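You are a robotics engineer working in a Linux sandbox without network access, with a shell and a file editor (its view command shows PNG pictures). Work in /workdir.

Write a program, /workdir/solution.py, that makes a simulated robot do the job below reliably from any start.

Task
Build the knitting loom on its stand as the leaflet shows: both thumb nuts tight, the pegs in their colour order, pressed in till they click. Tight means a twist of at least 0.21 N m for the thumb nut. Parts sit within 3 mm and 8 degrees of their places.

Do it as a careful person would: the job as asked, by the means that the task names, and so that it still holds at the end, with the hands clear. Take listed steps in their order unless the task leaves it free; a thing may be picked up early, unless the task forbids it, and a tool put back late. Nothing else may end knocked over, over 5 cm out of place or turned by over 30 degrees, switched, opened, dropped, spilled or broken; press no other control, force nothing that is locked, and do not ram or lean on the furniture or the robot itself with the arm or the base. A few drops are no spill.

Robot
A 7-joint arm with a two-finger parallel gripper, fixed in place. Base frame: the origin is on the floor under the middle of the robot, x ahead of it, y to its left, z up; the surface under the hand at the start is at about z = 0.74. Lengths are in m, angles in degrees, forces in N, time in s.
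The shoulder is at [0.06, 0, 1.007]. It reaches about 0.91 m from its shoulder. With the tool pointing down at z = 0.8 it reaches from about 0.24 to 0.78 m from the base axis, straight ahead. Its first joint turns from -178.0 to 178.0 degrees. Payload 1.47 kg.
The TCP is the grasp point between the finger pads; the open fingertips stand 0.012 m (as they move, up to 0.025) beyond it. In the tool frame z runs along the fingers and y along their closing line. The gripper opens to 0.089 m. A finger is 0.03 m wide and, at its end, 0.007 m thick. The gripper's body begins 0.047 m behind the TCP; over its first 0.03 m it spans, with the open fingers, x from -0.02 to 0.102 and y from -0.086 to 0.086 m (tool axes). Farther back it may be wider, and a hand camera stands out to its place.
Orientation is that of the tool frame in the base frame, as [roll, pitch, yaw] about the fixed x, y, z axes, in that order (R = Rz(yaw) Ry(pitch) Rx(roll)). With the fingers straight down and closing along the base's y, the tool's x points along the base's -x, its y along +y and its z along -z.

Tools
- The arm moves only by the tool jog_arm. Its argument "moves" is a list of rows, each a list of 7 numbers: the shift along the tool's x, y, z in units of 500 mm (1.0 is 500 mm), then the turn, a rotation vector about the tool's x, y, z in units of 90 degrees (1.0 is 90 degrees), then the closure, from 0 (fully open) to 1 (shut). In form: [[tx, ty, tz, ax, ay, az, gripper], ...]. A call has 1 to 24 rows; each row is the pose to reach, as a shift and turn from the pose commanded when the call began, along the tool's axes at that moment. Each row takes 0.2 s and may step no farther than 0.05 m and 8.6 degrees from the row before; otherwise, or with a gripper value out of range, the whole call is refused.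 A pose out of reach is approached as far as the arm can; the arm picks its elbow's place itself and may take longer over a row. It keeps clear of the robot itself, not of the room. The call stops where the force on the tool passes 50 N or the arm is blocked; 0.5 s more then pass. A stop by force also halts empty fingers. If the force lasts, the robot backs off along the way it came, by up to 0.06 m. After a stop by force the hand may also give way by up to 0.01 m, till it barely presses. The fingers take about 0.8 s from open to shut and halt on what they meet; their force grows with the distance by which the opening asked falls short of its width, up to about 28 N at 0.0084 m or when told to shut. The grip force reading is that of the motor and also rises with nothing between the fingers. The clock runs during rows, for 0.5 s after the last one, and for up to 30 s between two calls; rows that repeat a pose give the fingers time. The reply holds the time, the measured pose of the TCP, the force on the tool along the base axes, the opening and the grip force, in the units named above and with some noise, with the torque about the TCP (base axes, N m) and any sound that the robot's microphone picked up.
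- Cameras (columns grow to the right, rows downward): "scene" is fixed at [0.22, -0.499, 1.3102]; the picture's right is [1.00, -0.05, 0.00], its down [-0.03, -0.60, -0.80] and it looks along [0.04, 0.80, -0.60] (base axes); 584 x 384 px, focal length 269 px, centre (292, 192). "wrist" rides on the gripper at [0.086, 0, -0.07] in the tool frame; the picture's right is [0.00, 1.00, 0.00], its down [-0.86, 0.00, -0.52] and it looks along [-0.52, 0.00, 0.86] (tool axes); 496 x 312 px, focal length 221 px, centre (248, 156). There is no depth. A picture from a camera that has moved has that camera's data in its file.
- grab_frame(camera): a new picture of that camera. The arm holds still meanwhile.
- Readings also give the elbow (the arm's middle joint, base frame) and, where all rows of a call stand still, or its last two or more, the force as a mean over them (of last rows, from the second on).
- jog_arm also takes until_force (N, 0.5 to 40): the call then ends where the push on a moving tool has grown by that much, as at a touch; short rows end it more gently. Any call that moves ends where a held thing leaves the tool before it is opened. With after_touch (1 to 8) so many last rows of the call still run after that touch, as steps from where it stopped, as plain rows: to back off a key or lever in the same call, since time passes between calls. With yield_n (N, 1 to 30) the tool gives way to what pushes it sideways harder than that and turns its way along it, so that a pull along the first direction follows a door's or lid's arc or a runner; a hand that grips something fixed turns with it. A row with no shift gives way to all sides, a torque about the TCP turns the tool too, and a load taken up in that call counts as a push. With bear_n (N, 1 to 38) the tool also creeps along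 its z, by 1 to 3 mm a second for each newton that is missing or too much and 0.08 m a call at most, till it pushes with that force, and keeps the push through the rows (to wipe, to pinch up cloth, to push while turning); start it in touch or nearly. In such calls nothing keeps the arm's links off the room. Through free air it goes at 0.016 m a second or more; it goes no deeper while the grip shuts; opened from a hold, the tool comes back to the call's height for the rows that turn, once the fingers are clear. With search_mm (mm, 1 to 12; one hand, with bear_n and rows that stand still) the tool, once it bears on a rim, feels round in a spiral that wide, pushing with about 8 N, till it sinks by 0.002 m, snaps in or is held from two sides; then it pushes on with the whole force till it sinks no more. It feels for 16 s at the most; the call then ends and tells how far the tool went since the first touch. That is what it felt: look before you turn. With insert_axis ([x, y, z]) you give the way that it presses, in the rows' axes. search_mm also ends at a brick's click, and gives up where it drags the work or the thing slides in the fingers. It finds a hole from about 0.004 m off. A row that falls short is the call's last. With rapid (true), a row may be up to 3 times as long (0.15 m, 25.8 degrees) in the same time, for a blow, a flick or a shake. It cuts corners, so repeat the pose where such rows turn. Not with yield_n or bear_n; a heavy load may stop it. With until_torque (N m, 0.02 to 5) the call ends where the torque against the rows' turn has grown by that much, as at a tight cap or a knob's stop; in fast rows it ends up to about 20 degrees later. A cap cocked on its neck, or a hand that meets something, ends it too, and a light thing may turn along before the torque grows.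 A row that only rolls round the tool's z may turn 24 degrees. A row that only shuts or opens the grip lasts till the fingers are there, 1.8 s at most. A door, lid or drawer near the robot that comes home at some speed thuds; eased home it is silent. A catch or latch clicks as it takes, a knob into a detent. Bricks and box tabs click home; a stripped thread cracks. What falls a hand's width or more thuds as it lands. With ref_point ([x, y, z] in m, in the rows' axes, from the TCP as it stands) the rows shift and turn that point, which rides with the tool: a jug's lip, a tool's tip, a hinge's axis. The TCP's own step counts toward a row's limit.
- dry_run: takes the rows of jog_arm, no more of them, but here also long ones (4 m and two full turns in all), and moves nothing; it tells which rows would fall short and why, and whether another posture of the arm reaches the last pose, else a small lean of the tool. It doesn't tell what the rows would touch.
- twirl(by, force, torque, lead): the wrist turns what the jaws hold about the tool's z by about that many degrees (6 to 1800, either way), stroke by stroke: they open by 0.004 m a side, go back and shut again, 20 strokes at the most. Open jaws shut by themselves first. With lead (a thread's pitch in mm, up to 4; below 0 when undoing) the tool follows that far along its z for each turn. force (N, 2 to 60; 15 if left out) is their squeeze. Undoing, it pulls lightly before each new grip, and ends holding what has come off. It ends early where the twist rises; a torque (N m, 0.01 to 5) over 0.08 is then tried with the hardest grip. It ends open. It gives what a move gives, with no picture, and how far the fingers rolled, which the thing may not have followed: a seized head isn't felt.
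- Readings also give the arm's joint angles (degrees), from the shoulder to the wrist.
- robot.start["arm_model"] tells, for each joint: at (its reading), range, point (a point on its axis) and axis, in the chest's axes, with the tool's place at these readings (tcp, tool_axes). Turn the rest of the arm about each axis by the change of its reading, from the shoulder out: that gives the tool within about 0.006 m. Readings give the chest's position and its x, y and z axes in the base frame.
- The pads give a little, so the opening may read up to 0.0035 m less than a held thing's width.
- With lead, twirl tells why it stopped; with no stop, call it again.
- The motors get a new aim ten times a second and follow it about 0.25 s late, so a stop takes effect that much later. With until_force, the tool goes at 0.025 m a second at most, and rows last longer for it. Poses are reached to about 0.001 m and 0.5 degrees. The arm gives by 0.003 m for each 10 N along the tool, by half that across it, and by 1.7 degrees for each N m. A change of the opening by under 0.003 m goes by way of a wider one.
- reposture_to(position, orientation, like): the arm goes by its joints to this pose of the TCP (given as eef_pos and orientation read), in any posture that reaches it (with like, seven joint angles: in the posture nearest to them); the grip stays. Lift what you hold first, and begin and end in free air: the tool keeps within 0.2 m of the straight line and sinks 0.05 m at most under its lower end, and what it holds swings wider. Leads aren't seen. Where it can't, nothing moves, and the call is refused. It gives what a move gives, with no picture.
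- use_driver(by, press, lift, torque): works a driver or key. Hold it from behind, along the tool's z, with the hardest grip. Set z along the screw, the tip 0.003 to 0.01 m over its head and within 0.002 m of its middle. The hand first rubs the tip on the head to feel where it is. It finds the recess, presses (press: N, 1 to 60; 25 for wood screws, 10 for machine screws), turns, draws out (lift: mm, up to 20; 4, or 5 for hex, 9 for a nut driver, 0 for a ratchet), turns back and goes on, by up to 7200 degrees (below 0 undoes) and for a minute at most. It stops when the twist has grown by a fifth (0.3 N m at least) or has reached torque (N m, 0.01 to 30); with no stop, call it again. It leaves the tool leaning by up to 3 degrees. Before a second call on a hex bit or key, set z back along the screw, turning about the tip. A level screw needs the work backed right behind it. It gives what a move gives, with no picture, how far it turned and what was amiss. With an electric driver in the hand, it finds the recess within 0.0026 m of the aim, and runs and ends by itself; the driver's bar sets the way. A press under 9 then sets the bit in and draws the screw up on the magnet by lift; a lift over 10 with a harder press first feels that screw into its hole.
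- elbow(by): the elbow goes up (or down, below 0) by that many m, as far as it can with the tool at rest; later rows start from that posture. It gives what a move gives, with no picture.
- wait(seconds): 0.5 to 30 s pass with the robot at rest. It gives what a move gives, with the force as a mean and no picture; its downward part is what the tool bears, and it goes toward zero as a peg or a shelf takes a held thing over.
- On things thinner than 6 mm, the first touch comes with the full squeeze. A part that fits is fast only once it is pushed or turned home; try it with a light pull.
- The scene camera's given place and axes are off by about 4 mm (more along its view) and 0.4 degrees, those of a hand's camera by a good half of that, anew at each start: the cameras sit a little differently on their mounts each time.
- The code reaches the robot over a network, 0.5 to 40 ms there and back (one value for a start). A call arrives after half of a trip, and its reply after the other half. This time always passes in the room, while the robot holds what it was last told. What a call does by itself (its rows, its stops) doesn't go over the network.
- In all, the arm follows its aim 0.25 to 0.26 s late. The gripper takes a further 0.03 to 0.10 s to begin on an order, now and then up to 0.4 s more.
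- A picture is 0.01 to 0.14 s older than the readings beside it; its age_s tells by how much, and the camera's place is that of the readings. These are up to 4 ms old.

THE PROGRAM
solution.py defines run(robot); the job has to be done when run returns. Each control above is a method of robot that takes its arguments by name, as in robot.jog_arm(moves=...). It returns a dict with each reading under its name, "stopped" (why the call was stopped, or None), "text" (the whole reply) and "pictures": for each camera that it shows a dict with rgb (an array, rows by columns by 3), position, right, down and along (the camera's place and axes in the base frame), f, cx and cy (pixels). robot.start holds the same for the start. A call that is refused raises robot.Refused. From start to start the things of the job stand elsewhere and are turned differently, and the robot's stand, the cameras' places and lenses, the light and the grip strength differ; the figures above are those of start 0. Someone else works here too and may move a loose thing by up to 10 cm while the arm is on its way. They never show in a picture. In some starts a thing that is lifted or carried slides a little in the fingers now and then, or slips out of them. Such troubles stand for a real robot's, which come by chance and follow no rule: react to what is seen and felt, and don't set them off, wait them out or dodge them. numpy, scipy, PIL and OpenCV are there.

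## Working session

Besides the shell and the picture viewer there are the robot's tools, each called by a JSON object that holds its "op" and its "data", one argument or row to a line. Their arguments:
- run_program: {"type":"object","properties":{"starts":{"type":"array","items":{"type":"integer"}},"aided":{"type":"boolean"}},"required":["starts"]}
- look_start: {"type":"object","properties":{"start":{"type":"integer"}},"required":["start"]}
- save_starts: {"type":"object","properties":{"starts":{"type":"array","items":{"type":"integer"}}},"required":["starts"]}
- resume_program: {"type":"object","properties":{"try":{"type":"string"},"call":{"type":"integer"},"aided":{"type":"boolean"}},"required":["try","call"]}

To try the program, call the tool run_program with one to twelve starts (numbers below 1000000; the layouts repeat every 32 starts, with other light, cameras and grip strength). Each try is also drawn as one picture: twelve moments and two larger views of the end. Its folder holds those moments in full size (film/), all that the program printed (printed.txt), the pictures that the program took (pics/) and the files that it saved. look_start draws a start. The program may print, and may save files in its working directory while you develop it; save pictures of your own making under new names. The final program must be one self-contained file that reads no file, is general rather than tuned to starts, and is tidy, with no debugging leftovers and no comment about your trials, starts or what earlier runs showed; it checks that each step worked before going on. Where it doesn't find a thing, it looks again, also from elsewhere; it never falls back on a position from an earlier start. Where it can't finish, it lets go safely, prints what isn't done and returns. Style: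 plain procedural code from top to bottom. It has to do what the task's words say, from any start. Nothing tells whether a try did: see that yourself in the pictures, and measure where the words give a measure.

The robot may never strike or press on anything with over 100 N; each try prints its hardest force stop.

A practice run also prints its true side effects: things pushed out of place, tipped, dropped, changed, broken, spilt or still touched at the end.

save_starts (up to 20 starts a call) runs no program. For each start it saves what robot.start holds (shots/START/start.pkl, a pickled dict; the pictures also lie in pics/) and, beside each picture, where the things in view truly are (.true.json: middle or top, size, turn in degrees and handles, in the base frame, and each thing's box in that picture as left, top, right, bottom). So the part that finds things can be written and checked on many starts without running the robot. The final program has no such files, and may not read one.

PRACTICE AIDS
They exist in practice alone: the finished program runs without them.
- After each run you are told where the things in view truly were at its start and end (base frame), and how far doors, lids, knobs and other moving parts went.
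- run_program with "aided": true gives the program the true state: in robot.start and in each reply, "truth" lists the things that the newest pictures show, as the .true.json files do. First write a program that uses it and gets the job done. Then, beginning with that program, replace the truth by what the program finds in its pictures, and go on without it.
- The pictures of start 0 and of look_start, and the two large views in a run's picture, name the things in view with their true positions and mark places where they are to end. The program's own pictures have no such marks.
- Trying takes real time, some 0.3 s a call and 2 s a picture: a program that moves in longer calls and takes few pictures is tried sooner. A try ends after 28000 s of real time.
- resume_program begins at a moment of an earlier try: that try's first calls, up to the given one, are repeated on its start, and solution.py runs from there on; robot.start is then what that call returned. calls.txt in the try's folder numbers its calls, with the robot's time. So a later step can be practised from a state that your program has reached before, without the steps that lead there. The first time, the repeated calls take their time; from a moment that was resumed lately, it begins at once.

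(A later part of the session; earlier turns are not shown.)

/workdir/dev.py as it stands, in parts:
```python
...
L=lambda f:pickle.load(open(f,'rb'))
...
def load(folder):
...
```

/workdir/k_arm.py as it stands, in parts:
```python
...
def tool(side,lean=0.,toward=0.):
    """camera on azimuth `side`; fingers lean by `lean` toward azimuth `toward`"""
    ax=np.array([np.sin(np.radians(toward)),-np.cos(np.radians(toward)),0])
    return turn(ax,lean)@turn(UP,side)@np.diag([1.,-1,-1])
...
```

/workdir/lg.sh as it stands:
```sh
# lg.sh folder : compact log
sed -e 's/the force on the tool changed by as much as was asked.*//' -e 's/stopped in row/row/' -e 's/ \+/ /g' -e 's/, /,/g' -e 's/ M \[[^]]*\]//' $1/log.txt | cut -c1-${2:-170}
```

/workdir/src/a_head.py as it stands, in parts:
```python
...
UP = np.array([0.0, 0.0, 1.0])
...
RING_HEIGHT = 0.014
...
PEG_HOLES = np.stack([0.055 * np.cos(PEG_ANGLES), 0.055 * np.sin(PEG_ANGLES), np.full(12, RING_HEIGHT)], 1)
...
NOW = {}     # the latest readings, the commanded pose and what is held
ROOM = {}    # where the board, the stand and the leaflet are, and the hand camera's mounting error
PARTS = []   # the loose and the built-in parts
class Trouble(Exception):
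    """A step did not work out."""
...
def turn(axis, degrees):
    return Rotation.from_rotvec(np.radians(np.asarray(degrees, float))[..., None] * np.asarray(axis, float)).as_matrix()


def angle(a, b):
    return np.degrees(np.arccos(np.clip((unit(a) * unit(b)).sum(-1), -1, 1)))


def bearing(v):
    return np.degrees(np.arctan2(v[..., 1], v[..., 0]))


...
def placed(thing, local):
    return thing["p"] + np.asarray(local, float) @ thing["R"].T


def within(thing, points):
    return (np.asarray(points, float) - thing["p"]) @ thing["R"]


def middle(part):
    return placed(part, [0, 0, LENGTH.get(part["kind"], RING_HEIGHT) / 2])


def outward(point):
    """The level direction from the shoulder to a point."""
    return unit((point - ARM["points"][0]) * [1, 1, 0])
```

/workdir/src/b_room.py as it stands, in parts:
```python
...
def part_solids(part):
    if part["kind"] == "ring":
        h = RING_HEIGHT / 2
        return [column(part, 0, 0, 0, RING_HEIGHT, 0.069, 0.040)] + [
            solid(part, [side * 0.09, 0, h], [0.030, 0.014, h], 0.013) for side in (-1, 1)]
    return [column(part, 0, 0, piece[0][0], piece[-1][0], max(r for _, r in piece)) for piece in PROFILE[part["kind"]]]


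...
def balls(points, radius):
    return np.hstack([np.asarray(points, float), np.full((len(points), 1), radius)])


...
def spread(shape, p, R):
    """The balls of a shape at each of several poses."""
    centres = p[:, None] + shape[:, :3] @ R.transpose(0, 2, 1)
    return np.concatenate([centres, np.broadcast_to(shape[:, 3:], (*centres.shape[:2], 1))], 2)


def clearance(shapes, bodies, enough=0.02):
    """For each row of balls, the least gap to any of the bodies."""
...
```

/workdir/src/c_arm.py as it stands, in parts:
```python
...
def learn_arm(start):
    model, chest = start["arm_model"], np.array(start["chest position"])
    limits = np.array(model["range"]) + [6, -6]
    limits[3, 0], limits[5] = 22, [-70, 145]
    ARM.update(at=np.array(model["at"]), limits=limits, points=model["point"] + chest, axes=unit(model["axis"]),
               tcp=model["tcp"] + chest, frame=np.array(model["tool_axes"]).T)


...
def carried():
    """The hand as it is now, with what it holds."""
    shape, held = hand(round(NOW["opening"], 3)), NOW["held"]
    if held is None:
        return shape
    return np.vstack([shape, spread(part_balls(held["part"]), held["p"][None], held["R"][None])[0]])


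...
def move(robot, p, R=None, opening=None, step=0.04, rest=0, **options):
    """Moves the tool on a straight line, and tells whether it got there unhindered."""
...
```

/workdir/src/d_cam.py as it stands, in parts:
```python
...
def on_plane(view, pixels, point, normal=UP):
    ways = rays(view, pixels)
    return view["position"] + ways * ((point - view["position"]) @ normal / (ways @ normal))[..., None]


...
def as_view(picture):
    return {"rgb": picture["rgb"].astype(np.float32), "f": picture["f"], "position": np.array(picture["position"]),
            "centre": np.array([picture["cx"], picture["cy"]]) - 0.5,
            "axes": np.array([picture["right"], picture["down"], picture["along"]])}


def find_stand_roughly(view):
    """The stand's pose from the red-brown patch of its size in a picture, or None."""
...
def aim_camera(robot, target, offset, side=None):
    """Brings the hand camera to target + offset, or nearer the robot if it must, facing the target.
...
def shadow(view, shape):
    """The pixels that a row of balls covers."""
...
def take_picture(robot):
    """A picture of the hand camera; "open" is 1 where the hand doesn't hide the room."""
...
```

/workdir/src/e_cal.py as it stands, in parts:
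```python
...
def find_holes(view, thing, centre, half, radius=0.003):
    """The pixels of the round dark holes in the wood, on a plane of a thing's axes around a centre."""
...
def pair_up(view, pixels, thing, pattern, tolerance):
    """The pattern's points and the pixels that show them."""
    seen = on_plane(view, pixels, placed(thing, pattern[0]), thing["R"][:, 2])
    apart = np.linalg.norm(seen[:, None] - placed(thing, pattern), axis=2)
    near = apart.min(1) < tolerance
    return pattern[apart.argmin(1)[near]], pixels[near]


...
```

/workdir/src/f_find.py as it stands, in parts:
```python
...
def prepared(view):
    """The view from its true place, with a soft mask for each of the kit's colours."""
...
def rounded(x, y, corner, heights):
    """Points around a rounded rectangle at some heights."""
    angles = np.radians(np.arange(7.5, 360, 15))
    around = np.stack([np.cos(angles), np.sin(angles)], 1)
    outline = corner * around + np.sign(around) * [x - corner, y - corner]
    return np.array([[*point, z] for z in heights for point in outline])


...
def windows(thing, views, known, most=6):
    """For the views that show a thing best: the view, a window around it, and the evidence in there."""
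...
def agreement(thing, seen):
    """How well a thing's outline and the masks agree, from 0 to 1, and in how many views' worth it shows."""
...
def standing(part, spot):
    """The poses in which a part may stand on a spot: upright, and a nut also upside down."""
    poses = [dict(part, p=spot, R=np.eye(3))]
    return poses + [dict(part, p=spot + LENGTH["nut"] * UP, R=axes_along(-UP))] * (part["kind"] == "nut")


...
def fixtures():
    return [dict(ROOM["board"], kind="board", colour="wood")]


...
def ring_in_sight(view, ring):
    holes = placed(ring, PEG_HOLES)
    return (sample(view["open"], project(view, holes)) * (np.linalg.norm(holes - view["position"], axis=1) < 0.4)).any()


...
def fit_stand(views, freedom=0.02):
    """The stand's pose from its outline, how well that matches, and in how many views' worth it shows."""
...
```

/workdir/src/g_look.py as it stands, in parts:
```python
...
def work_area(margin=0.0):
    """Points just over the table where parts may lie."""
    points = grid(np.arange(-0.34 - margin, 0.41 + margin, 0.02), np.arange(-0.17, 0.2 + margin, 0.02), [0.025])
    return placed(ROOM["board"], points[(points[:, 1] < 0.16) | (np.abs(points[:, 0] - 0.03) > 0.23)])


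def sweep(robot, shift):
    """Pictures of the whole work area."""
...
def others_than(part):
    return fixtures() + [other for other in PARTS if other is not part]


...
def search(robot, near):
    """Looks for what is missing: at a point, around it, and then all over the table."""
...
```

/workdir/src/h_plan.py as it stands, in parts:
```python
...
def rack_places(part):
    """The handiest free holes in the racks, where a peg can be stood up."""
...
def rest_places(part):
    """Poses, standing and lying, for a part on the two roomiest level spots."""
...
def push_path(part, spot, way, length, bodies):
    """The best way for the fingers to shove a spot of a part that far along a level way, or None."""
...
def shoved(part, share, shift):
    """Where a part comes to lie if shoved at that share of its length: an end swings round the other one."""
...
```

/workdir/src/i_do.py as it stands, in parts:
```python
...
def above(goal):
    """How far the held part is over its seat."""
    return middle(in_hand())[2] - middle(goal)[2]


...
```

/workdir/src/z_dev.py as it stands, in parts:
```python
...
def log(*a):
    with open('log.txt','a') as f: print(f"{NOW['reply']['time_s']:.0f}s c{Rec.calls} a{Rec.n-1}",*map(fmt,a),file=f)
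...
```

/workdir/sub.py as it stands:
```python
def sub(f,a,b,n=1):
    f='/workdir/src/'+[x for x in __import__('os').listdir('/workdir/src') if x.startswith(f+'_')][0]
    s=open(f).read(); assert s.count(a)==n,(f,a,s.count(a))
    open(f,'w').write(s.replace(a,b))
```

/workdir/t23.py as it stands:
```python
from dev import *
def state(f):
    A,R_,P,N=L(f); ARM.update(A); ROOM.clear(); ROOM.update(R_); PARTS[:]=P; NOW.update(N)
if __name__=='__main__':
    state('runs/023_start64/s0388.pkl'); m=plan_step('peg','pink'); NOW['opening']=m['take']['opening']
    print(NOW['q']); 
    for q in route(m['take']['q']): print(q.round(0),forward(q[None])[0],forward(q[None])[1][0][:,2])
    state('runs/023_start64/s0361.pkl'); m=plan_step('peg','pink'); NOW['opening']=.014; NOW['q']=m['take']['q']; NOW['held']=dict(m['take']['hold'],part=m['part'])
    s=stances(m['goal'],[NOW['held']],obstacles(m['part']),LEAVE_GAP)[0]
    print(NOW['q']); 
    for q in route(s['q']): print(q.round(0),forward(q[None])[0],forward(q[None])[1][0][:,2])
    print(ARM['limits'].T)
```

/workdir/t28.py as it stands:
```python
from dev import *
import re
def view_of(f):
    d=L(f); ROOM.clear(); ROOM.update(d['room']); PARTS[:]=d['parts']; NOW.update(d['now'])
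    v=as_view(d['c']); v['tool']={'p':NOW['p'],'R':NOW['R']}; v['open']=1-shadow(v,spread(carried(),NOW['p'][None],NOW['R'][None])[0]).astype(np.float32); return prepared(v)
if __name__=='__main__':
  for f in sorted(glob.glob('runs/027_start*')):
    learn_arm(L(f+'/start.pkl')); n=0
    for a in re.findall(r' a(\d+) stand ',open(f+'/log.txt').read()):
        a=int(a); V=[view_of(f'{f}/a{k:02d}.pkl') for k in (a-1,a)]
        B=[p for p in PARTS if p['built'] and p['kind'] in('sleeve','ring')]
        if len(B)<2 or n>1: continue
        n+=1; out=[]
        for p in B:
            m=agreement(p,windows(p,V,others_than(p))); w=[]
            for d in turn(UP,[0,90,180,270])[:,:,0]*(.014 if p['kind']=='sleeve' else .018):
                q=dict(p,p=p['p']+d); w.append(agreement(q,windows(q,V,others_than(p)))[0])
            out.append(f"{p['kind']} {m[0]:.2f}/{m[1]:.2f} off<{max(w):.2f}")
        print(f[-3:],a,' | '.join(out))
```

View /workdir/v/a.png

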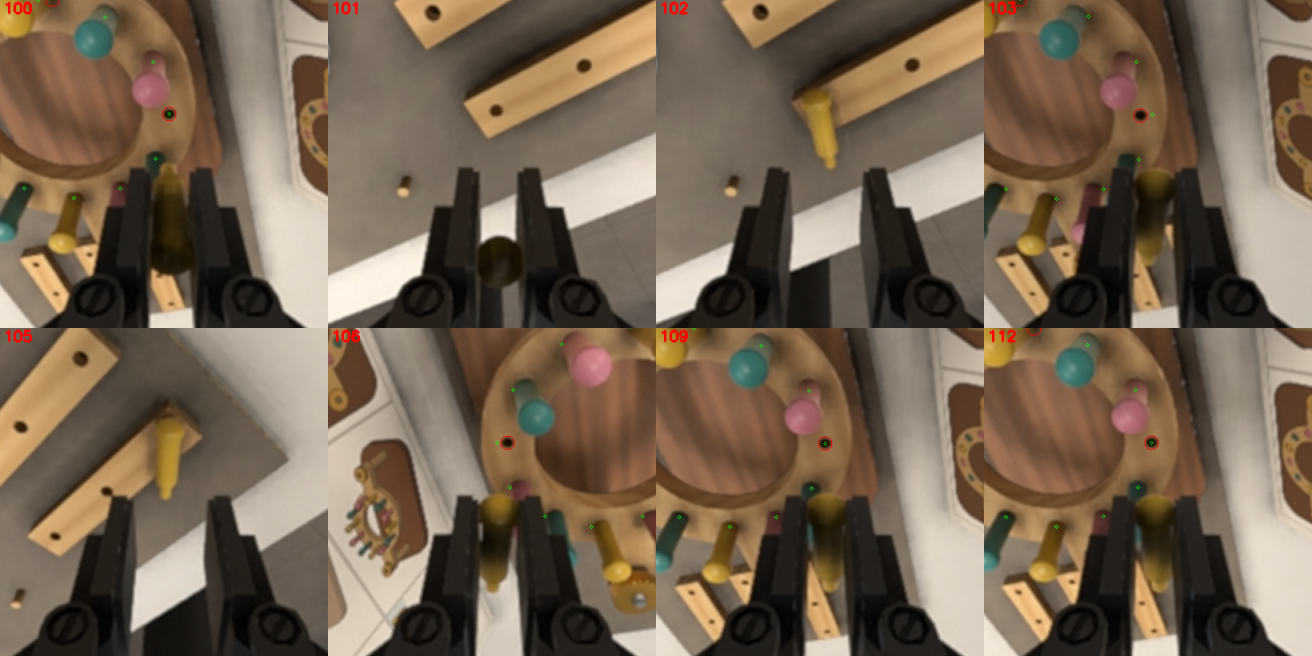

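```bash
cd /workdir && cat > t41.py <<'EOF'
from t28 import *
f='runs/036_start219'; learn_arm(L(f+'/start.pkl'))
for a in (100,103,112):
    v=view_of(f'{f}/a{a}.pkl'); ring=[p for p in PARTS if p['kind']=='ring'][0]
    px=find_holes(v,ring,[0,0,RING_HEIGHT],.075); pts,p2=pair_up(v,px,ring,PEG_HOLES,.008)
    print(a,px,(within(ring,on_plane(v,p2,placed(ring,PEG_HOLES[0])))-pts)*1000,bearing(pts))
import collections
C=collections.defaultdict(list);H=collections.defaultdict(list);Rg=[]
for f in sorted(glob.glob('runs/029_start*')+glob.glob('runs/03[56]_start*')):
    kind=None; lines=open(f+'/log.txt').read().split('\n')
    for n,l in enumerate(lines):
        m=re.search(r'MOVE .(\w+)\(',l)
        if m: kind=m[1]
        m=re.search(r'confirm .(\w+)\(.*\] ([\d.]+) ([\d.]+) ([\d.]+)$',l)
        if m: C[m[1]].append((float(m[3]),float(m[4]),f[5:8]+f[-3:],l.split()[2]))
        m=re.search(r'held \(([\d.]+) ([\d.]+) ([\d.]+)\)',l)
        if m and 'down' not in lines[n-1] and 'feel' not in lines[n-1]: H[kind].append((float(m[1]),float(m[2]),float(m[3]),f[5:8]+f[-3:],l.split()[2]))
        m=re.search(r' ring (\d+) \[(.*)\]',l)
        if m and np.abs(np.array(m[2].split(),float)).max()>2: Rg.append(f[5:8]+f[-3:]+' '+l)
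for k,v in C.items(): v=sorted(x for x in v if x[1]>.3); print('confirm',k,len(v),np.percentile([x[0] for x in v],[5,25,50]),[x for x in v if x[0]<.8])
for k,v in H.items(): v=sorted(x for x in v if x[2]>.3); print('held',k,len(v),np.percentile([x[0] for x in v],[5,25,50]),[x for x in v if x[0]<.76][:40])
print(*Rg,sep='\n')
EOF
OMP_NUM_THREADS=1 python3 t41.py; cat o1.txt o2.txt
```

```text
100 [[177.4187  74.3082]
 [250.2093 145.8274]] [[ 1.49    5.9674  0.0157]
 [-0.0387  0.1281  0.0049]] [165.  75.]
103 [[166.5716  74.0061]
 [242.3061 146.6129]] [[ 0.0688 -0.6364  0.0198]
 [-1.3002 -5.8889  0.0079]] [165.  75.]
112 [[175.7296  74.6108]
 [249.2791 146.0704]] [[ 1.845   5.3674  0.0179]
 [-0.041  -0.1234  0.006 ]] [165.  75.]
confirm peg 600 [0.8  0.89 0.91] [(0.43, 0.77, '036236', 'a60'), (0.5, 0.68, '035195', 'a97'), (0.62, 0.5, '029165', 'a59'), (0.64, 0.54, '035195', 'a92'), (0.64, 0.76, '035195', 'a87'), (0.64, 0.78, '035195', 'a82'), (0.64, 0.84, '029174', 'a86'), (0.65, 0.77, '035195', 'a72'), (0.69, 0.58, '036229', 'a61'), (0.69, 0.92, '036219', 'a102'), (0.72, 0.89, '036219', 'a111'), (0.72, 0.93, '036219', 'a108'), (0.73, 0.9, '036219', 'a105'), (0.73, 1.03, '035194', 'a58'), (0.74, 0.69, '035212', 'a69'), (0.75, 0.89, '036219', 'a117'), (0.75, 0.94, '036219', 'a114'), (0.75, 1.01, '036216', 'a78'), (0.76, 0.79, '035211', 'a65'), (0.76, 0.98, '036221', 'a112'), (0.76, 1.03, '035201', 'a70'), (0.76, 1.03, '035212', 'a67'), (0.77, 0.97, '029172', 'a25'), (0.79, 0.94, '036214', 'a114'), (0.79, 0.94, '036219', 'a93'), (0.79, 0.95, '036214', 'a126'), (0.79, 1.01, '036215', 'a75'), (0.79, 1.03, '035213', 'a85'), (0.79, 1.03, '036194', 'a58')]
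confirm sleeve 71 [0.8  0.83 0.86] [(0.0, 1.03, '035208', 'a31'), (0.78, 0.98, '036221', 'a27')]
confirm nut 98 [0.8185 0.86   0.89  ] [(0.0, 1.03, '036215', 'a51'), (0.78, 1.02, '029191', 'a46'), (0.79, 1.02, '029174', 'a52')]
held sleeve 70 [0.75  0.79  0.815] [(0.72, 0.76, 1.01, '035211', 'a25'), (0.73, 0.76, 1.01, '036221', 'a28'), (0.74, 0.84, 0.99, '029173', 'a25'), (0.75, 0.77, 1.01, '036229', 'a28'), (0.75, 0.8, 1.02, '035195', 'a27')]
held nut 92 [0.8555 0.88   0.89  ] []
held peg 559 [0.68 0.8  0.84] [(0.34, 0.43, 0.83, '036219', 'a101'), (0.46, 0.51, 0.94, '035195', 'a93'), (0.49, 0.64, 0.77, '036219', 'a116'), (0.5, 0.66, 0.78, '036219', 'a107'), (0.5, 0.69, 0.8, '036219', 'a104'), (0.51, 0.72, 0.74, '036219', 'a110'), (0.51, 0.73, 0.8, '036219', 'a106'), (0.55, 0.69, 0.78, '036219', 'a113'), (0.55, 0.8, 0.75, '036219', 'a118'), (0.57, 0.67, 0.41, '036216', 'a71'), (0.6, 0.65, 0.38, '036214', 'a71'), (0.61, 0.78, 1.01, '035208', 'a69'), (0.62, 0.74, 1.01, '035209', 'a74'), (0.63, 0.73, 0.93, '036219', 'a74'), (0.65, 0.67, 0.9, '035211', 'a64'), (0.65, 0.71, 0.64, '036215', 'a84'), (0.65, 0.74, 0.97, '035195', 'a103'), (0.65, 0.76, 1.0, '036195', 'a51'), (0.65, 0.8, 1.01, '035195', 'a53'), (0.65, 0.82, 1.01, '029172', 'a65'), (0.66, 0.69, 0.68, '036229', 'a74'), (0.66, 0.76, 0.9, '029173', 'a74'), (0.66, 0.8, 0.94, '036236', 'a59'), (0.67, 0.69, 0.64, '036215', 'a87'), (0.67, 0.69, 0.7, '029165', 'a81'), (0.67, 0.74, 0.49, '029191', 'a64'), (0.67, 0.79, 0.69, '036219', 'a103'), (0.68, 0.7, 0.91, '035211', 'a70'), (0.68, 0.73, 0.89, '036229', 'a62'), (0.69, 0.77, 0.88, '029190', 'a70'), (0.69, 0.79, 1.01, '035209', 'a76'), (0.7, 0.71, 0.81, '029172', 'a83'), (0.7, 0.84, 0.78, '036221', 'a105'), (0.71, 0.74, 0.91, '029191', 'a70'), (0.71, 0.77, 0.85, '036254', 'a84'),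 (0.71, 0.77, 0.98, '036236', 'a64'), (0.71, 0.78, 1.01, '036236', 'a70'), (0.71, 0.81, 1.02, '035200', 'a57'), (0.71, 0.84, 0.64, '036219', 'a115'), (0.72, 0.69, 0.62, '036221', 'a93')]
036219 1388s c708 a100 ring 1 [ 5.1   3.06 -0.03] -0.16
036219 1510s c775 a106 ring 1 [-4.62 -2.65 -0.01] -0.03
036219 1614s c850 a112 ring 1 [ 4.93  2.36 -0.03] -0.16
036219 1712s c918 a118 ring 1 [-4.53 -1.82 -0.  ] -0.02
a R-0.03 az89 push(-1,-55) fwd-0 side-45 roll1 take-135:385 34s
```

```bash
cd /workdir && python3 - <<'EOF'
from sub import sub
# holes: only the empty ones count
sub('f','''    start, count = ring, 0
    for tolerance in (0.008, 0.003):
        pairs = [(view, *pair_up(view, find_holes(view, ring, [0, 0, RING_HEIGHT], 0.075), ring, PEG_HOLES, tolerance))
                 for view in views if ring_in_sight(view, ring)]
''','''    start, count = ring, 0
    pegs = [within(ring, part["p"]) for part in PARTS if part["built"] and part["kind"] == "peg"]
    empty = PEG_HOLES[[all(np.linalg.norm((peg - hole)[:2]) > 0.012 for peg in pegs) for hole in PEG_HOLES]]
    for tolerance in (0.008, 0.003):
        pairs = [(view, *pair_up(view, find_holes(view, ring, [0, 0, RING_HEIGHT], 0.075), ring, empty, tolerance))
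                 for view in views if len(empty) and ring_in_sight(view, ring)]
''')
# the stand hides what lies behind it
sub('f','''    if kind == "page":
''','''    if kind == "stand top":
        return [rounded(0.128, 0.073, 0.033, [0])]
    if kind == "page":
''')
sub('f','''def part_near(seed, colour, views):''','''def others_than(part):
    """What may be taken for a part, or hide it."""
    top = [dict(ROOM["stand"], kind="stand top", colour=part["colour"])] * (middle(part)[2] < ROOM["stand"]["p"][2])
    return fixtures() + top + [other for other in PARTS if other is not part]


def part_near(seed, colour, views):''')
sub('f','seen = windows(space, views, fixtures() + PARTS)','seen = windows(space, views, others_than(space))')
sub('f','merit, shown = agreement(part, windows(part, views, fixtures() + PARTS))','merit, shown = agreement(part, windows(part, views, others_than(part)))')
sub('g','''def others_than(part):
    return fixtures() + [other for other in PARTS if other is not part]


''','')
sub('f','* (middle(part)[2] < ROOM["stand"]["p"][2])','* int(middle(part)[2] < ROOM["stand"]["p"][2])')
sub('i','''        behind = [dict(other, p=within(tool, other["p"]), R=tool["R"].T @ other["R"]) for other in others_than(held["part"])]
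''','''        behind = [dict(other, p=within(tool, other["p"]), R=tool["R"].T @ other["R"])
                  for other in fixtures() + PARTS if other is not held["part"]]
''')
# close looks with a free line of sight
sub('g','''    """Two near pictures of a point, from its left and its right."""
    views, out = [], outward(point)
    for side in (-1, 1):
        try:
            aim_camera(robot, point, 0.16 * UP - 0.03 * out + side * 0.07 * np.cross(UP, out))
        except Trouble:
            continue
        views.append(take_picture(robot))
    return views
''','''    """Two near pictures of a point: from its left and its right, or from where the loom doesn't hide it."""
    around = turn(UP, np.arange(0, 360, 22.5)) @ -outward(point)
    offsets = np.vstack([out * around + up * UP for out, up in ((0.076, 0.16), (0.13, 0.13), (0.16, 0.10))])
    lines = balls((point + offsets[:, None] * np.linspace(0.12, 1, 30)[:, None]).reshape(-1, 3), 0)
    loom = [body for part in PARTS if part["built"] for body in part_solids(part)]
    hidden, views = 20 * (0.012 - clearance(lines.reshape(len(offsets), -1, 4), loom, 0.012)), []
    for usual in (offsets[3], offsets[13]):
        offset = offsets[(hidden + np.linalg.norm(offsets - usual, axis=1)).argmin()]
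        hidden[angle(offsets, offset) < 33] += 0.3
        try:
            aim_camera(robot, point, offset)
        except Trouble:
            continue
        views.append(take_picture(robot))
    return views
''')
# the picture that raised a doubt counts in the search
sub('g','    views, area = [], work_area(0.1)\n','    views, area = NOW.pop("doubting", []), work_area(0.1)\n')
sub('g','            views = sweep(robot, 0.02 * UP','            views = sweep(robot, 0.02 * UP')
sub('i','''        raise Trouble("a part is no longer where it was")
''','''        NOW["doubting"] = [view]
        raise Trouble("a part is no longer where it was")
''')
sub('i','''            bears = not move(robot, NOW["aim"] - 0.011 * UP, step=0.001, until_force=6 if pressed else 4)
            smooth = bears and above(goal) < enough
''','''            free = move(robot, NOW["aim"] - 0.011 * UP, step=0.001, until_force=6 if pressed else 4)
            smooth = (not free or NOW["reply"]["ft_force"][2] > 3) and above(goal) < enough
''')
sub('i','''        if above(goal) - rest < (0.001 if free else 0.007):
            return
        if not free and not goal["entry"]:
            break
''','''        if above(goal) - rest < (0.001 if free else 0.007) or not (free or goal["entry"]):
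            return
''')
sub('i','''        for goal in rack_places(NOW["held"]["part"]) + rest_places(NOW["held"]["part"]):''','''        for goal in rest_places(NOW["held"]["part"], steady=False):''')
sub('h','''def rest_places(part):
    """Poses, standing and lying, for a part on the two roomiest level spots."""
''','''def rest_places(part, steady=True):
    """Poses, standing and lying, for a part on the two roomiest level spots. A peg isn't steady on its pin."""
''')
sub('h','''places += standing(part, spot) * (part["kind"] != "peg")''','''places += standing(part, spot) * (part["kind"] != "peg" or not steady)''')
sub('z',"if k!='reply'}","if k not in('reply','doubting')}")
EOF
cat o1.txt o2.txt; ps aux | grep t38 | head
```

```text
a R-0.03 az89 push(-1,-55) fwd-0 side-45 roll1 take-135:385 34s
a R-0.03 az-87 push(-0,-70) fwd-0 side-45 roll1 take-45:218 38s
agent    10329  0.0  0.0   7696  3248 ?        S    05:08   0:00 timeout 3000 python3 t38.py runs/036_start195/s0592.pkl aBCFG
agent    10331  0.0  0.0   7696  3220 ?        S    05:08   0:00 timeout 3000 python3 t38.py runs/036_start195/s0592.pkl DE
agent    10396  0.0  0.0   4320  2636 ?        S    05:10   0:00 grep t38
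```

```bash
cd /workdir && sleep 570; cat o1.txt o2.txt
```

```text
a R-0.03 az89 push(-1,-55) fwd-0 side-45 roll1 take-135:385 34s
a R-0.03 az-87 push(-0,-70) fwd-0 side-45 roll1 take-45:218 38s
a R0 az89 push(0,100) fwd30 side30 roll1 take-110:375 36s
a R0 az-87 push(0,67) fwd0 side38 roll0 push(2,-31) fwd-6 side-6 roll1 push(0,24) fwd0 side38 roll1 push(2,-31) fwd-6 side-6 roll1 push(0,24) fwd0 side38 roll1 95s
a R0.03 az89 push(0,69) fwd30 side30 roll1 take-110:377 43s
a R0.03 az-87 push(-0,35) fwd0 side45 roll1 push(-0,-24) fwd-15 side0 roll0 push(-2,25) fwd0 side38 roll1 push(23,-23) fwd0 side-0 roll0 take90:427 95s
B F-0.07 az-1 push(-64,0) fwd0 side-22 roll0 take70:360 32s
B F-0.07 az-177 push(-64,-4) fwd0 side-22 roll0 take30:207 28s
B F0 az-1 push(84,-1) fwd0 side22 roll0 take90:429 29s
B F0 az-177 push(-88,-5) fwd-0 side-30 roll0 take90:417 25s
B F0.07 az-1 push(34,-0) fwd0 side22 roll0 take90:417 27s
B F0.07 az-177 take90:440 7s
C B-0.07 az3 push(-75,-5) fwd-38 side0 roll0 take70:365 31s
C B-0.07 az179 NONE 125s
D top0,0,20 az21 NONE 234s
D top0,-0.05,0 az1 take90:506 10s
D top0,-0.05,90 az91 take-135:467 9s
D top0,0.05,0 az1 NONE 196s
D top0.06,-0.04,45 az46 take90:512 7s
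D top-0.07,0.04,10 az11 push(35,35) fwd26 side-26 roll1 push(0,31) fwd-0 side-38 roll1 take-150:420 156s
D top0.1,-0.04,0 az1 take-45:240 8s
D top-0.1,0.04,90 az91 push(-39,0) fwd-15 side0 roll1 take-90:382 47s
```

```bash
cd /workdir && python3 - <<'EOF'
from sub import sub
sub('h','''                push = push_path(part, spot, way, done * lengths[min(first + 1, free.sum() - 1)], bodies)
                if push:
                    push["after"] = shoved(part, share, done * lengths[min(first + 1, free.sum() - 1)] * way) #dev
                    pushes.append(dict(push, cost=push["cost"] + 200 * (1 - done)))
                    break
''','''                whole = lengths[min(first + 1, free.sum() - 1)]
                push, shift = push_path(part, spot, way, done * whole, bodies), done * whole * way
                if push:
                    push["after"] = shoved(part, share, shift) #dev
                    ends = done == 1 or push_path(shoved(part, share, shift), spot + shift, way, (1 - done) * whole, bodies)
                    pushes.append(dict(push, cost=push["cost"] + 200 * (1 - done) + (0 if ends else 300)))
                    break
''')
EOF
sleep 560; tail -n +15 o1.txt; tail -n +9 o2.txt
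```

```text
C B0 az3 NONE 101s
C B0 az179 NONE 90s
C B0.07 az3 NONE 89s
C B0.07 az179 NONE 123s
F edge0,0.148,0 az-0 NONE 149s
F edge-0.08,0.148,180 az180 push(-84,0) fwd-8 side-0 roll0 take90:406 25s
D top0.04,0,90 az91 push(34,1) fwd-43 side43 roll1 push(25,-0) fwd-38 side38 roll1 take90:422 127s
D top-0.06,-0.02,135 az155 push(-41,41) fwd-0 side-60 roll0 push(-35,0) fwd-11 side11 roll1 take-60:232 123s
E rack0.23,0.0565,0 az-0 push(74,-0) fwd0 side-0 roll0 take-70:250 16s
E rack0.2,0.0175,180 az180 take90:443 5s
E rack0.23,0.009,25 az25 push(75,-0) fwd-8 side-0 roll0 take-60:242 7s
E rack0.26,-0.047,0 az-0 take90:448 5s
E rack0.23,0.073,180 az180 take90:442 6s
E rack0.162,0.037,90 az90 take90:430 6s
E rack0.162,-0.02,-90 az-90 take90:419 5s
E rack0.165,0.065,10 az10 NONE 97s
```

```bash
cd /workdir && cat > t42.py <<'EOF'
from dev import *
for f in sorted(glob.glob('runs/03[56]_start*')):
    S=sorted(glob.glob(f+'/s[0-9]*.pkl')); a=L(S[0])[1]['stand']; out=[]; last=a
    for s in S:
        A,R_,P,N=L(s); b=R_['stand']
        if np.linalg.norm(b['p']-last['p'])>.0015 or abs(bearing(b['R'][:,0]@last['R']))>.7: out.append(f"n{sum(p['built'] for p in P)}:{within(a,b['p'])[:2].round(4)*1000}/{bearing(b['R'][:,0]@a['R']):.1f}"); last=b
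    print(f[-3:],*out)
EOF
python3 t42.py; sh lg.sh runs/036_start195 260 | awk '{split($2,a,"c"); if (a[2]>=160 && a[2]<=250) print}' | grep -E "stand|twirl|come"; tail -n +21 o1.txt
```

```text
169
194 n5:[0.6 1.5]/0.3
195
200
201
207 n1:[-13.4   4.6]/2.3
208 n3:[ 1.1 -2.5]/-0.5
209 n4:[ 1.4 -1.2]/1.1 n5:[ 0. -2.]/1.3
210 n4:[-1.3 -0.8]/-0.4
211 n16:[-1.3  1. ]/-0.2
212
213
194
195 n2:[-0.7  1.6]/0.4 n5:[ 6.4 -2.1]/1.5
214 n4:[ 0.9 -1.2]/-0.2
215 n4:[-1.6 -0.6]/-0.4
216 n4:[ 2.  -3.2]/-2.0
218
219 n1:[-0.8  1.5]/0.7
221 n1:[-1.7  1. ]/0.4
229 n4:[-1.3  2. ]/-0.3
236
249
254
238s c171 a33 hover stand 0.26 0.98 0.52
254s c186 a35 stand [-0.24 -0.17 -0. ] -0.20 0.98 0.79
259s c190 a36 come over 0 0.86 0.98
323s c193 a36 twirl [ 0.4 -0.5 -2.9] F [0.6,-0.1,0.2] w 41.0 fingers rolled: 900.0 strokes: 7
384s c194 a36 twirl [ 0.4 -0.3 -6. ] F [-0.3,0.1,-0.2] w 40.7 fingers rolled: 900.0 strokes: 7
422s c195 a36 twirl [ 0.8 -0. -7. ] F [-0.2,-0.2,-0.1] w 39.1 fingers rolled: 392.0 strokes: 5 stopped: the twist at the wrist rose to the torque asked for
429s c203 a38 stand [ 0.38 -0.09 0. ] 0.07 0.98 0.78
444s c214 a40 hover stand 0.59 0.98 0.52
471s c228 a42 stand [ 2.55 -7.34 -0. ] 1.34 0.98 0.72
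476s c233 a43 come over 0 0.87 1.00
542s c239 a43 twirl [ 0.1 -0.2 -1.9] F [-0.3,0.0,-0.1] w 41.5 fingers rolled: 900.0 strokes: 7
605s c240 a43 twirl [ 1.1 -0.4 -4.8] F [0.8,0.0,0.0] w 40.6 fingers rolled: 900.0 strokes: 7
643s c241 a43 twirl [ 1.9 0.8 -6.1] F [0.3,-0.3,0.1] w 39.1 fingers rolled: 392.0 strokes: 5 stopped: the twist at the wrist rose to the torque asked for
651s c249 a45 stand [ 0.82 -0.68 -0. ] -0.17 0.98 0.77
F edge0.1,0.148,0 az-0 push(52,-0) fwd-8 side-0 roll0 push(34,-0) fwd8 side-0 roll0 take90:417 44s
```

```bash
cd /workdir && ls runs/035_start207 | grep -v -E "^[as][0-9]" ; ls runs/035_start207/film; sh lg.sh runs/035_start207 230 | head -24; sh lg.sh runs/036_start195 230 | awk '{split($2,a,"c"); if (a[2]>=214 && a[2]<=228) print}'
```

```text
calls.txt
film
film.png
log.txt
pics
printed.txt
solution.py
start.pkl
00_0s.png
01_34s.png
02_98s.png
03_151s.png
04_210s.png
05_290s.png
06_448s.png
07_707s.png
08_995s.png
09_1162s.png
10_1358s.png
11_1587s.png
60s c58 a17 PUSH ppeg(0.251,-0.043,0.016 t85 az172) [64. -0. 0.] 0 real 287
96s c62 a18 confirm ppeg(0.251,-0.043,0.016 t85 az172) [ 0.12 -0.22 0. ] 0.24 0.93 0.93
105s c71 a18 plough [0.2 0.5 0.2] F [0.1,0.5,0.4] w 8.0
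109s c72 a18 pushed [0.9 0.2 0.1] F [0.0,0.0,0.4] w 5.9
119s c82 a20 search 0 2 17
119s c82 a20 PUSH ypeg(0.266,0.005,0.016 t88 az11) [34. -0. 0.] 0 real 382
140s c87 a21 confirm ypeg(0.266,0.005,0.016 t88 az11) [ 0.17 -0.08 0. ] 0.20 0.92 0.93
148s c94 a21 plough [-0. 0.5 0.3] F [0.5,0.0,-0.1] w 7.8
150s c95 a21 pushed [ 0.4 -0.4 0.2] F [-1.1,-0.2,0.1] w 7.8
159s c105 a23 search 0 2 17
170s c111 a25 stand [-5.7 12.94 0. ] 2.29 0.98 1.82
170s c111 a25 MOVE wsleeve(0.121,0.164,0.028 t0 az83) lean 0 w 20 open 30 -> wsleeve(-0.103,0.050,0.054 t0 az22) built 74 real 453
175s c115 a26 confirm wsleeve(0.121,0.164,0.028 t0 az83) [-0.28 -0.54 0. ] 0.00 0.84 0.99
180s c117 a26 at [-0.2 0.1 0.1] F [0.6,-0.2,0.6] w 29.9
181s c118 a26 shut [-0.3 0.1 0.1] F [1.3,0.2,0.4] w 19.9
186s c122 a27 held (0.78 0.82 1.00) [ 2.83 -0.06 -2.09] 1.11
186s c122 a27 hover stand 0.88 0.98 0.97
188s c124 a27 over [ 0.2 -0. -0.4] F [-0.4,0.2,-0.6] w 18.8
191s c125 a27 down [ 0.3 -0.4 -10. ] d=7.0 F [-0.4,0.2,-0.1] w 18.8
197s c127 a27 lower [ 0.6 -0.5 0.8] d=0.8 F [-0.1,0.3,0.9] w 18.8 row 6: 
198s c128 a27 open F [0.3,0.2,-0.3] w 28.2
206s c135 a29 stand [0.28 0.06 0. ] -0.11 0.98 1.67
206s c135 a29 inspect wsleeve(-0.103,0.050,0.054 t0 az19) 0.84 2.07
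206s c135 a29 MOVE wsleeve(0.009,-0.178,0.028 t0 az-96) lean 0 w 20 open 30 -> wsleeve(0.107,0.051,0.054 t0 az19) built 91 real 501
444s c214 a40 held (0.89 0.91 1.00) [ 1.39 0.16 -1.35] 1.63
444s c214 a40 hover stand 0.59 0.98 0.52
446s c216 a40 over [-0.3 -0.2 -0. ] F [0.5,1.1,0.8] w 27.4
448s c217 a40 down [-0.2 -0.2 -3.9] d=0.9 F [0.6,-0.7,0.7] w 27.4 row 8: 
450s c218 a40 again d=0.8 F [0.0,-0.3,-1.5] w 27.4 row 5: 
462s c219 a40 feel [ 1.1 -9.6 -14.9] d=11.9 F [4.3,0.6,2.0] w 27.4 the tool went since the first touch: [0.001,-0.0088,-0.001]
463s c220 a40 lower [ 1. -9.7 6.6] d=-0.7 F [2.4,0.5,-0.1] w 27.4 row 3: 
464s c221 a40 open F [0.9,0.1,0.2] w 35.5
471s c228 a42 stand [ 2.55 -7.34 -0. ] 1.34 0.98 0.72
471s c228 a42 ring 16 [0.05 0.12 0.02] -0.05
```

View /workdir/runs/035_start207/film.png

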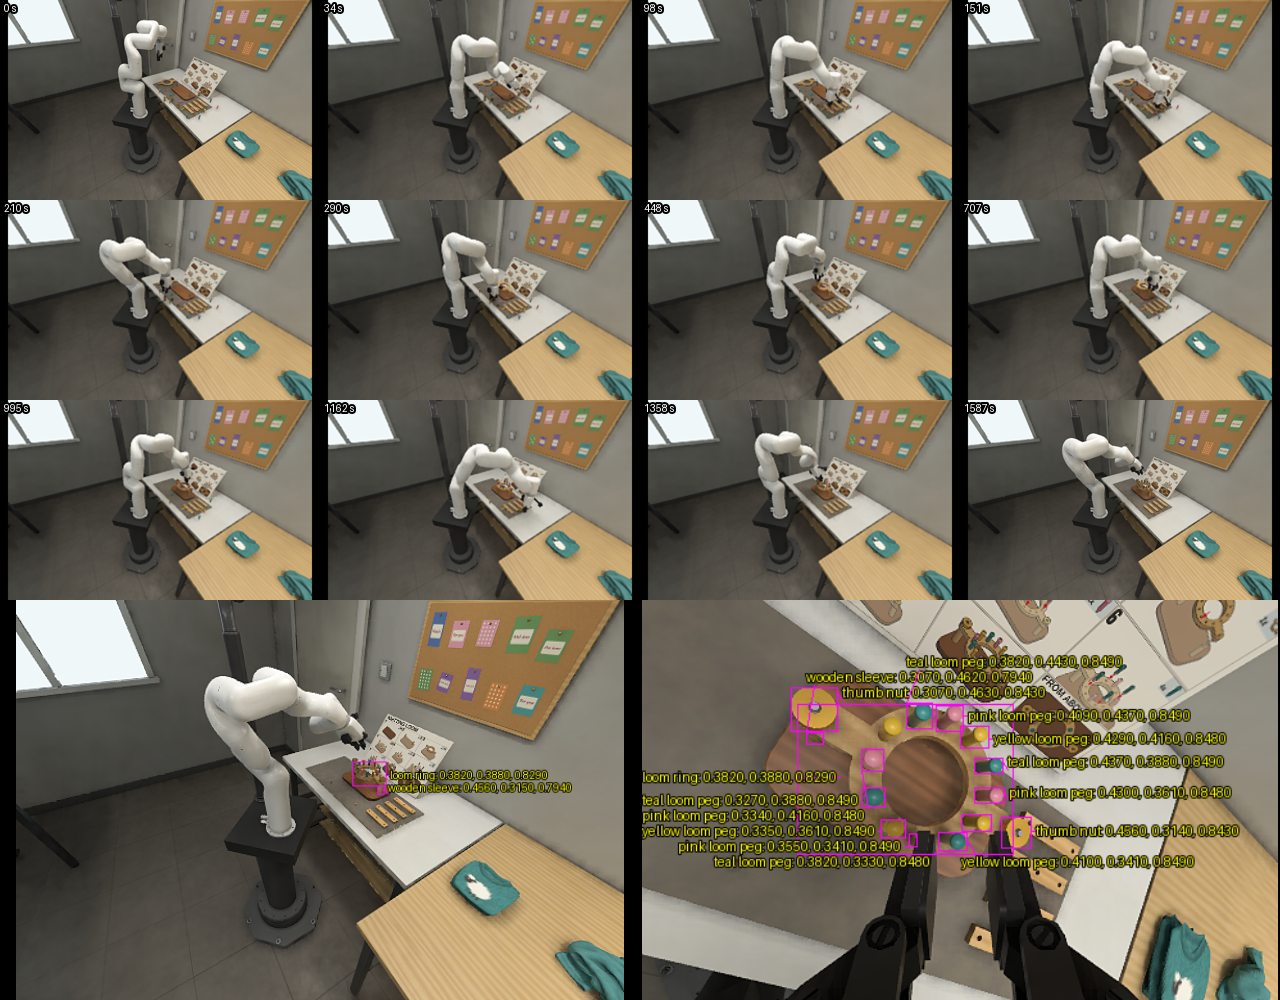

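```bash
cd /workdir && cat > t43.py <<'EOF'
from t28 import *
f='runs/035_start207'
for a in sorted(glob.glob(f+'/a*.pkl'),key=lambda s:int(re.search(r'a(\d+)\.pkl',s)[1]))[:27]:
    d=L(a); s=[t for t in d['truth'] if 'stand' in t['name'] or 'base' in t['name']]
    if s: print(a[-7:],s[0]['centre'],s[0].get('yaw'),d['room']['stand']['p'])
print([t['name'] for t in d['truth']])
learn_arm(L(f+'/start.pkl'))
A,R_,P,N=L(f+'/s0058.pkl'); V=[]
for k in range(18):
    d=L(f'{f}/a{k:02d}.pkl'); ROOM.clear(); ROOM.update(R_); NOW.update(d['now'])
    v=as_view(d['c']); v['open']=1-shadow(v,spread(carried(),NOW['p'][None],NOW['R'][None])[0]).astype(np.float32); V.append(prepared(v))
PARTS[:]=[]
print(ROOM['stand']['p'],within(ROOM['board'],ROOM['stand']['p']))
s,m,sh=fit_stand(V); print(s['p'],m,sh)
PARTS[:]=P
s,m,sh=fit_stand(V); print(s['p'],m,sh)
EOF
OMP_NUM_THREADS=1 python3 t43.py;  tail -n +22 o1.txt
```

```text
a00.pkl [0.38, 0.387, 0.801] -45.0 [0.386  0.3523 0.7665]
a01.pkl [0.38, 0.387, 0.801] -45.0 [0.386  0.3523 0.7665]
a02.pkl [0.38, 0.387, 0.801] -45.0 [0.386  0.3523 0.7665]
a03.pkl [0.38, 0.387, 0.801] -45.0 [0.386  0.3523 0.7665]
a04.pkl [0.38, 0.387, 0.801] -45.0 [0.386  0.3523 0.7665]
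a05.pkl [0.38, 0.387, 0.801] -45.0 [0.386  0.3523 0.7665]
a06.pkl [0.38, 0.387, 0.801] -45.0 [0.386  0.3523 0.7665]
a07.pkl [0.38, 0.387, 0.801] -45.0 [0.386  0.3523 0.7665]
a08.pkl [0.38, 0.387, 0.801] -45.0 [0.386  0.3523 0.7665]
a09.pkl [0.38, 0.387, 0.801] -45.0 [0.386  0.3523 0.7665]
a10.pkl [0.38, 0.387, 0.801] -45.0 [0.386  0.3523 0.7665]
a11.pkl [0.38, 0.387, 0.801] -45.0 [0.386  0.3523 0.7665]
a12.pkl [0.38, 0.387, 0.801] -45.0 [0.386  0.3523 0.7665]
a13.pkl [0.38, 0.387, 0.801] -45.0 [0.386  0.3523 0.7665]
a15.pkl [0.38, 0.387, 0.801] -45.0 [0.386  0.3523 0.7665]
a18.pkl [0.38, 0.387, 0.801] -45.0 [0.386  0.3749 0.7665]
a19.pkl [0.38, 0.387, 0.801] -45.0 [0.386  0.3749 0.7665]
a20.pkl [0.38, 0.387, 0.801] -45.0 [0.386  0.3749 0.7665]
a21.pkl [0.38, 0.387, 0.801] -45.0 [0.386  0.3749 0.7665]
a22.pkl [0.38, 0.387, 0.801] -45.0 [0.386  0.3749 0.7665]
a23.pkl [0.38, 0.387, 0.801] -45.0 [0.386  0.3749 0.7665]
a24.pkl [0.38, 0.387, 0.801] -45.0 [0.386  0.3749 0.7665]
a25.pkl [0.38, 0.387, 0.801] -45.0 [0.386  0.3749 0.7665]
a26.pkl [0.38, 0.387, 0.801] -45.0 [0.3803 0.3878 0.7665]
['loom ring', 'wooden sleeve', 'wooden sleeve', 'thumb nut', 'yellow loom peg', 'pink loom peg', 'teal loom peg', 'yellow loom peg', 'yellow loom peg', 'loom leaflet', 'loom stand', 'loom project board']
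[0.386  0.3749 0.7665] [0.0149 0.0452 0.0265]
[0.3807 0.3876 0.7665] 0.98182356 3.2267094
[0.3807 0.3876 0.7665] 0.9819442 3.2266593
```

```bash
cd /workdir && cat > t44.py <<'EOF'
from dev import *
E=[]
for f in sorted(glob.glob('shots/*/start.pkl'))+sorted(glob.glob('runs/0[23]*/start.pkl')):
    st=L(f)
    if 'arm_model' not in st or st.get('time_s',0)>1: continue
    learn_arm(st); d=f[:-10]
    if f.startswith('shots'):
        T=[t for j in glob.glob(d+'/pics/*.true.json') for t in (lambda x:x if isinstance(x,list) else x.get('things',[]))(json.load(open(j)))]
    else: T=st.get('truth') or []
    t=[t for t in T if t['name']=='loom stand']
    s=find_stand_roughly(as_view(st['pictures']['scene']))
    if not t: continue
    if s is None: print(d,'none'); continue
    e=(s['p']-t[0]['centre'])[:2]*1000; E.append((round(float(np.linalg.norm(e))),d,e.round(),round((bearing(s['R'][:,0])-t[0]['yaw']+90)%180-90)))
E.sort(key=lambda e:-e[0]); print(len(E),np.median([e[0] for e in E])); print(*E[:12],sep='\n')
EOF
OMP_NUM_THREADS=1 python3 t44.py;  tail -n +22 o1.txt
```

```text
11 11.0
(35, 'runs/035_start207', array([  6., -35.]), -1)
(22, 'shots/27', array([ -2., -22.]), 0)
(15, 'runs/036_start218', array([ 11., -10.]), 0)
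(13, 'shots/1044', array([  7., -11.]), 0)
(13, 'runs/029_start172', array([-6., 12.]), 2)
(11, 'shots/1007', array([11., -0.]), 0)
(11, 'runs/025_start86', array([-7., -8.]), 0)
(9, 'shots/1072', array([-8.,  1.]), -1)
(8, 'shots/1009', array([-1., -8.]), -1)
(8, 'shots/1084', array([2., 8.]), 0)
(4, 'runs/027_start129', array([-3.,  3.]), 0)
```

```bash
cd /workdir && pkill -f t38.py; ls; wc -l src/*.py; cat mk.py; cat lg.sh; cat sub.py
```

```text
build.sh
casts.pkl
dev.py
dir.txt
e1.py
e2.py
e3.py
e4.py
fake.py
geo.py
k_arm.py
k_find0.py
k_see.py
k_t.py
lay
lg.sh
lg2.sh
lib0.py
mk.py
mkstate.py
mont.py
o1.txt
o2.txt
old
pics
prof
runs
shots
solution.py
src
start0
sub.py
t1.py
t10.py
t11.py
t12.py
t13.py
t14.py
t15.py
t16.py
t17.py
t18.py
t19.py
t2.py
t20.py
t21.py
t22.py
t23.py
t24.py
t25.py
t26.py
t27.py
t28.py
t29.py
t3.py
t30.py
t31.py
t32.py
t33.py
t34.py
t35.py
t36.py
t37.py
t38.py
t39.py
t4.py
t40.py
t41.py
t42.py
t43.py
t44.py
t5.py
t6.py
t7.py
t8.py
t9.py
tab.py
tab2.py
tmp
v
   137 src/a_head.py
   134 src/b_room.py
   214 src/c_arm.py
   128 src/d_cam.py
    96 src/e_cal.py
   416 src/f_find.py
   190 src/g_look.py
   367 src/h_plan.py
   345 src/i_do.py
   136 src/j_run.py
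    43 src/z_dev.py
  2206 total
# mk.py [state.pkl] [exp.py] [NAME=value ...] : builds the dev solution.py
import sys,glob,base64,ast,re
s=''.join(open(f).read() for f in sorted(glob.glob('/workdir/src/*.py')))
for a in sys.argv[1:]:
    if a.endswith('.pkl'): s+='STATE=%r\nCALL0=%d\n'%(base64.b64encode(open(a,'rb').read()).decode(),int(a[-8:-4]))
    elif a.endswith(".py"): t=open(a).read(); s+=t+("\nEXPERIMENT=experiment\n" if "def experiment(robot): pass" not in t else "")
    else: s+=a+'\n'
ast.parse(s); open('/workdir/solution.py','w').write(s)
# lg.sh folder : compact log
sed -e 's/the force on the tool changed by as much as was asked.*//' -e 's/stopped in row/row/' -e 's/ \+/ /g' -e 's/, /,/g' -e 's/ M \[[^]]*\]//' $1/log.txt | cut -c1-${2:-170}
def sub(f,a,b,n=1):
    f='/workdir/src/'+[x for x in __import__('os').listdir('/workdir/src') if x.startswith(f+'_')][0]
    s=open(f).read(); assert s.count(a)==n,(f,a,s.count(a))
    open(f,'w').write(s.replace(a,b))
```

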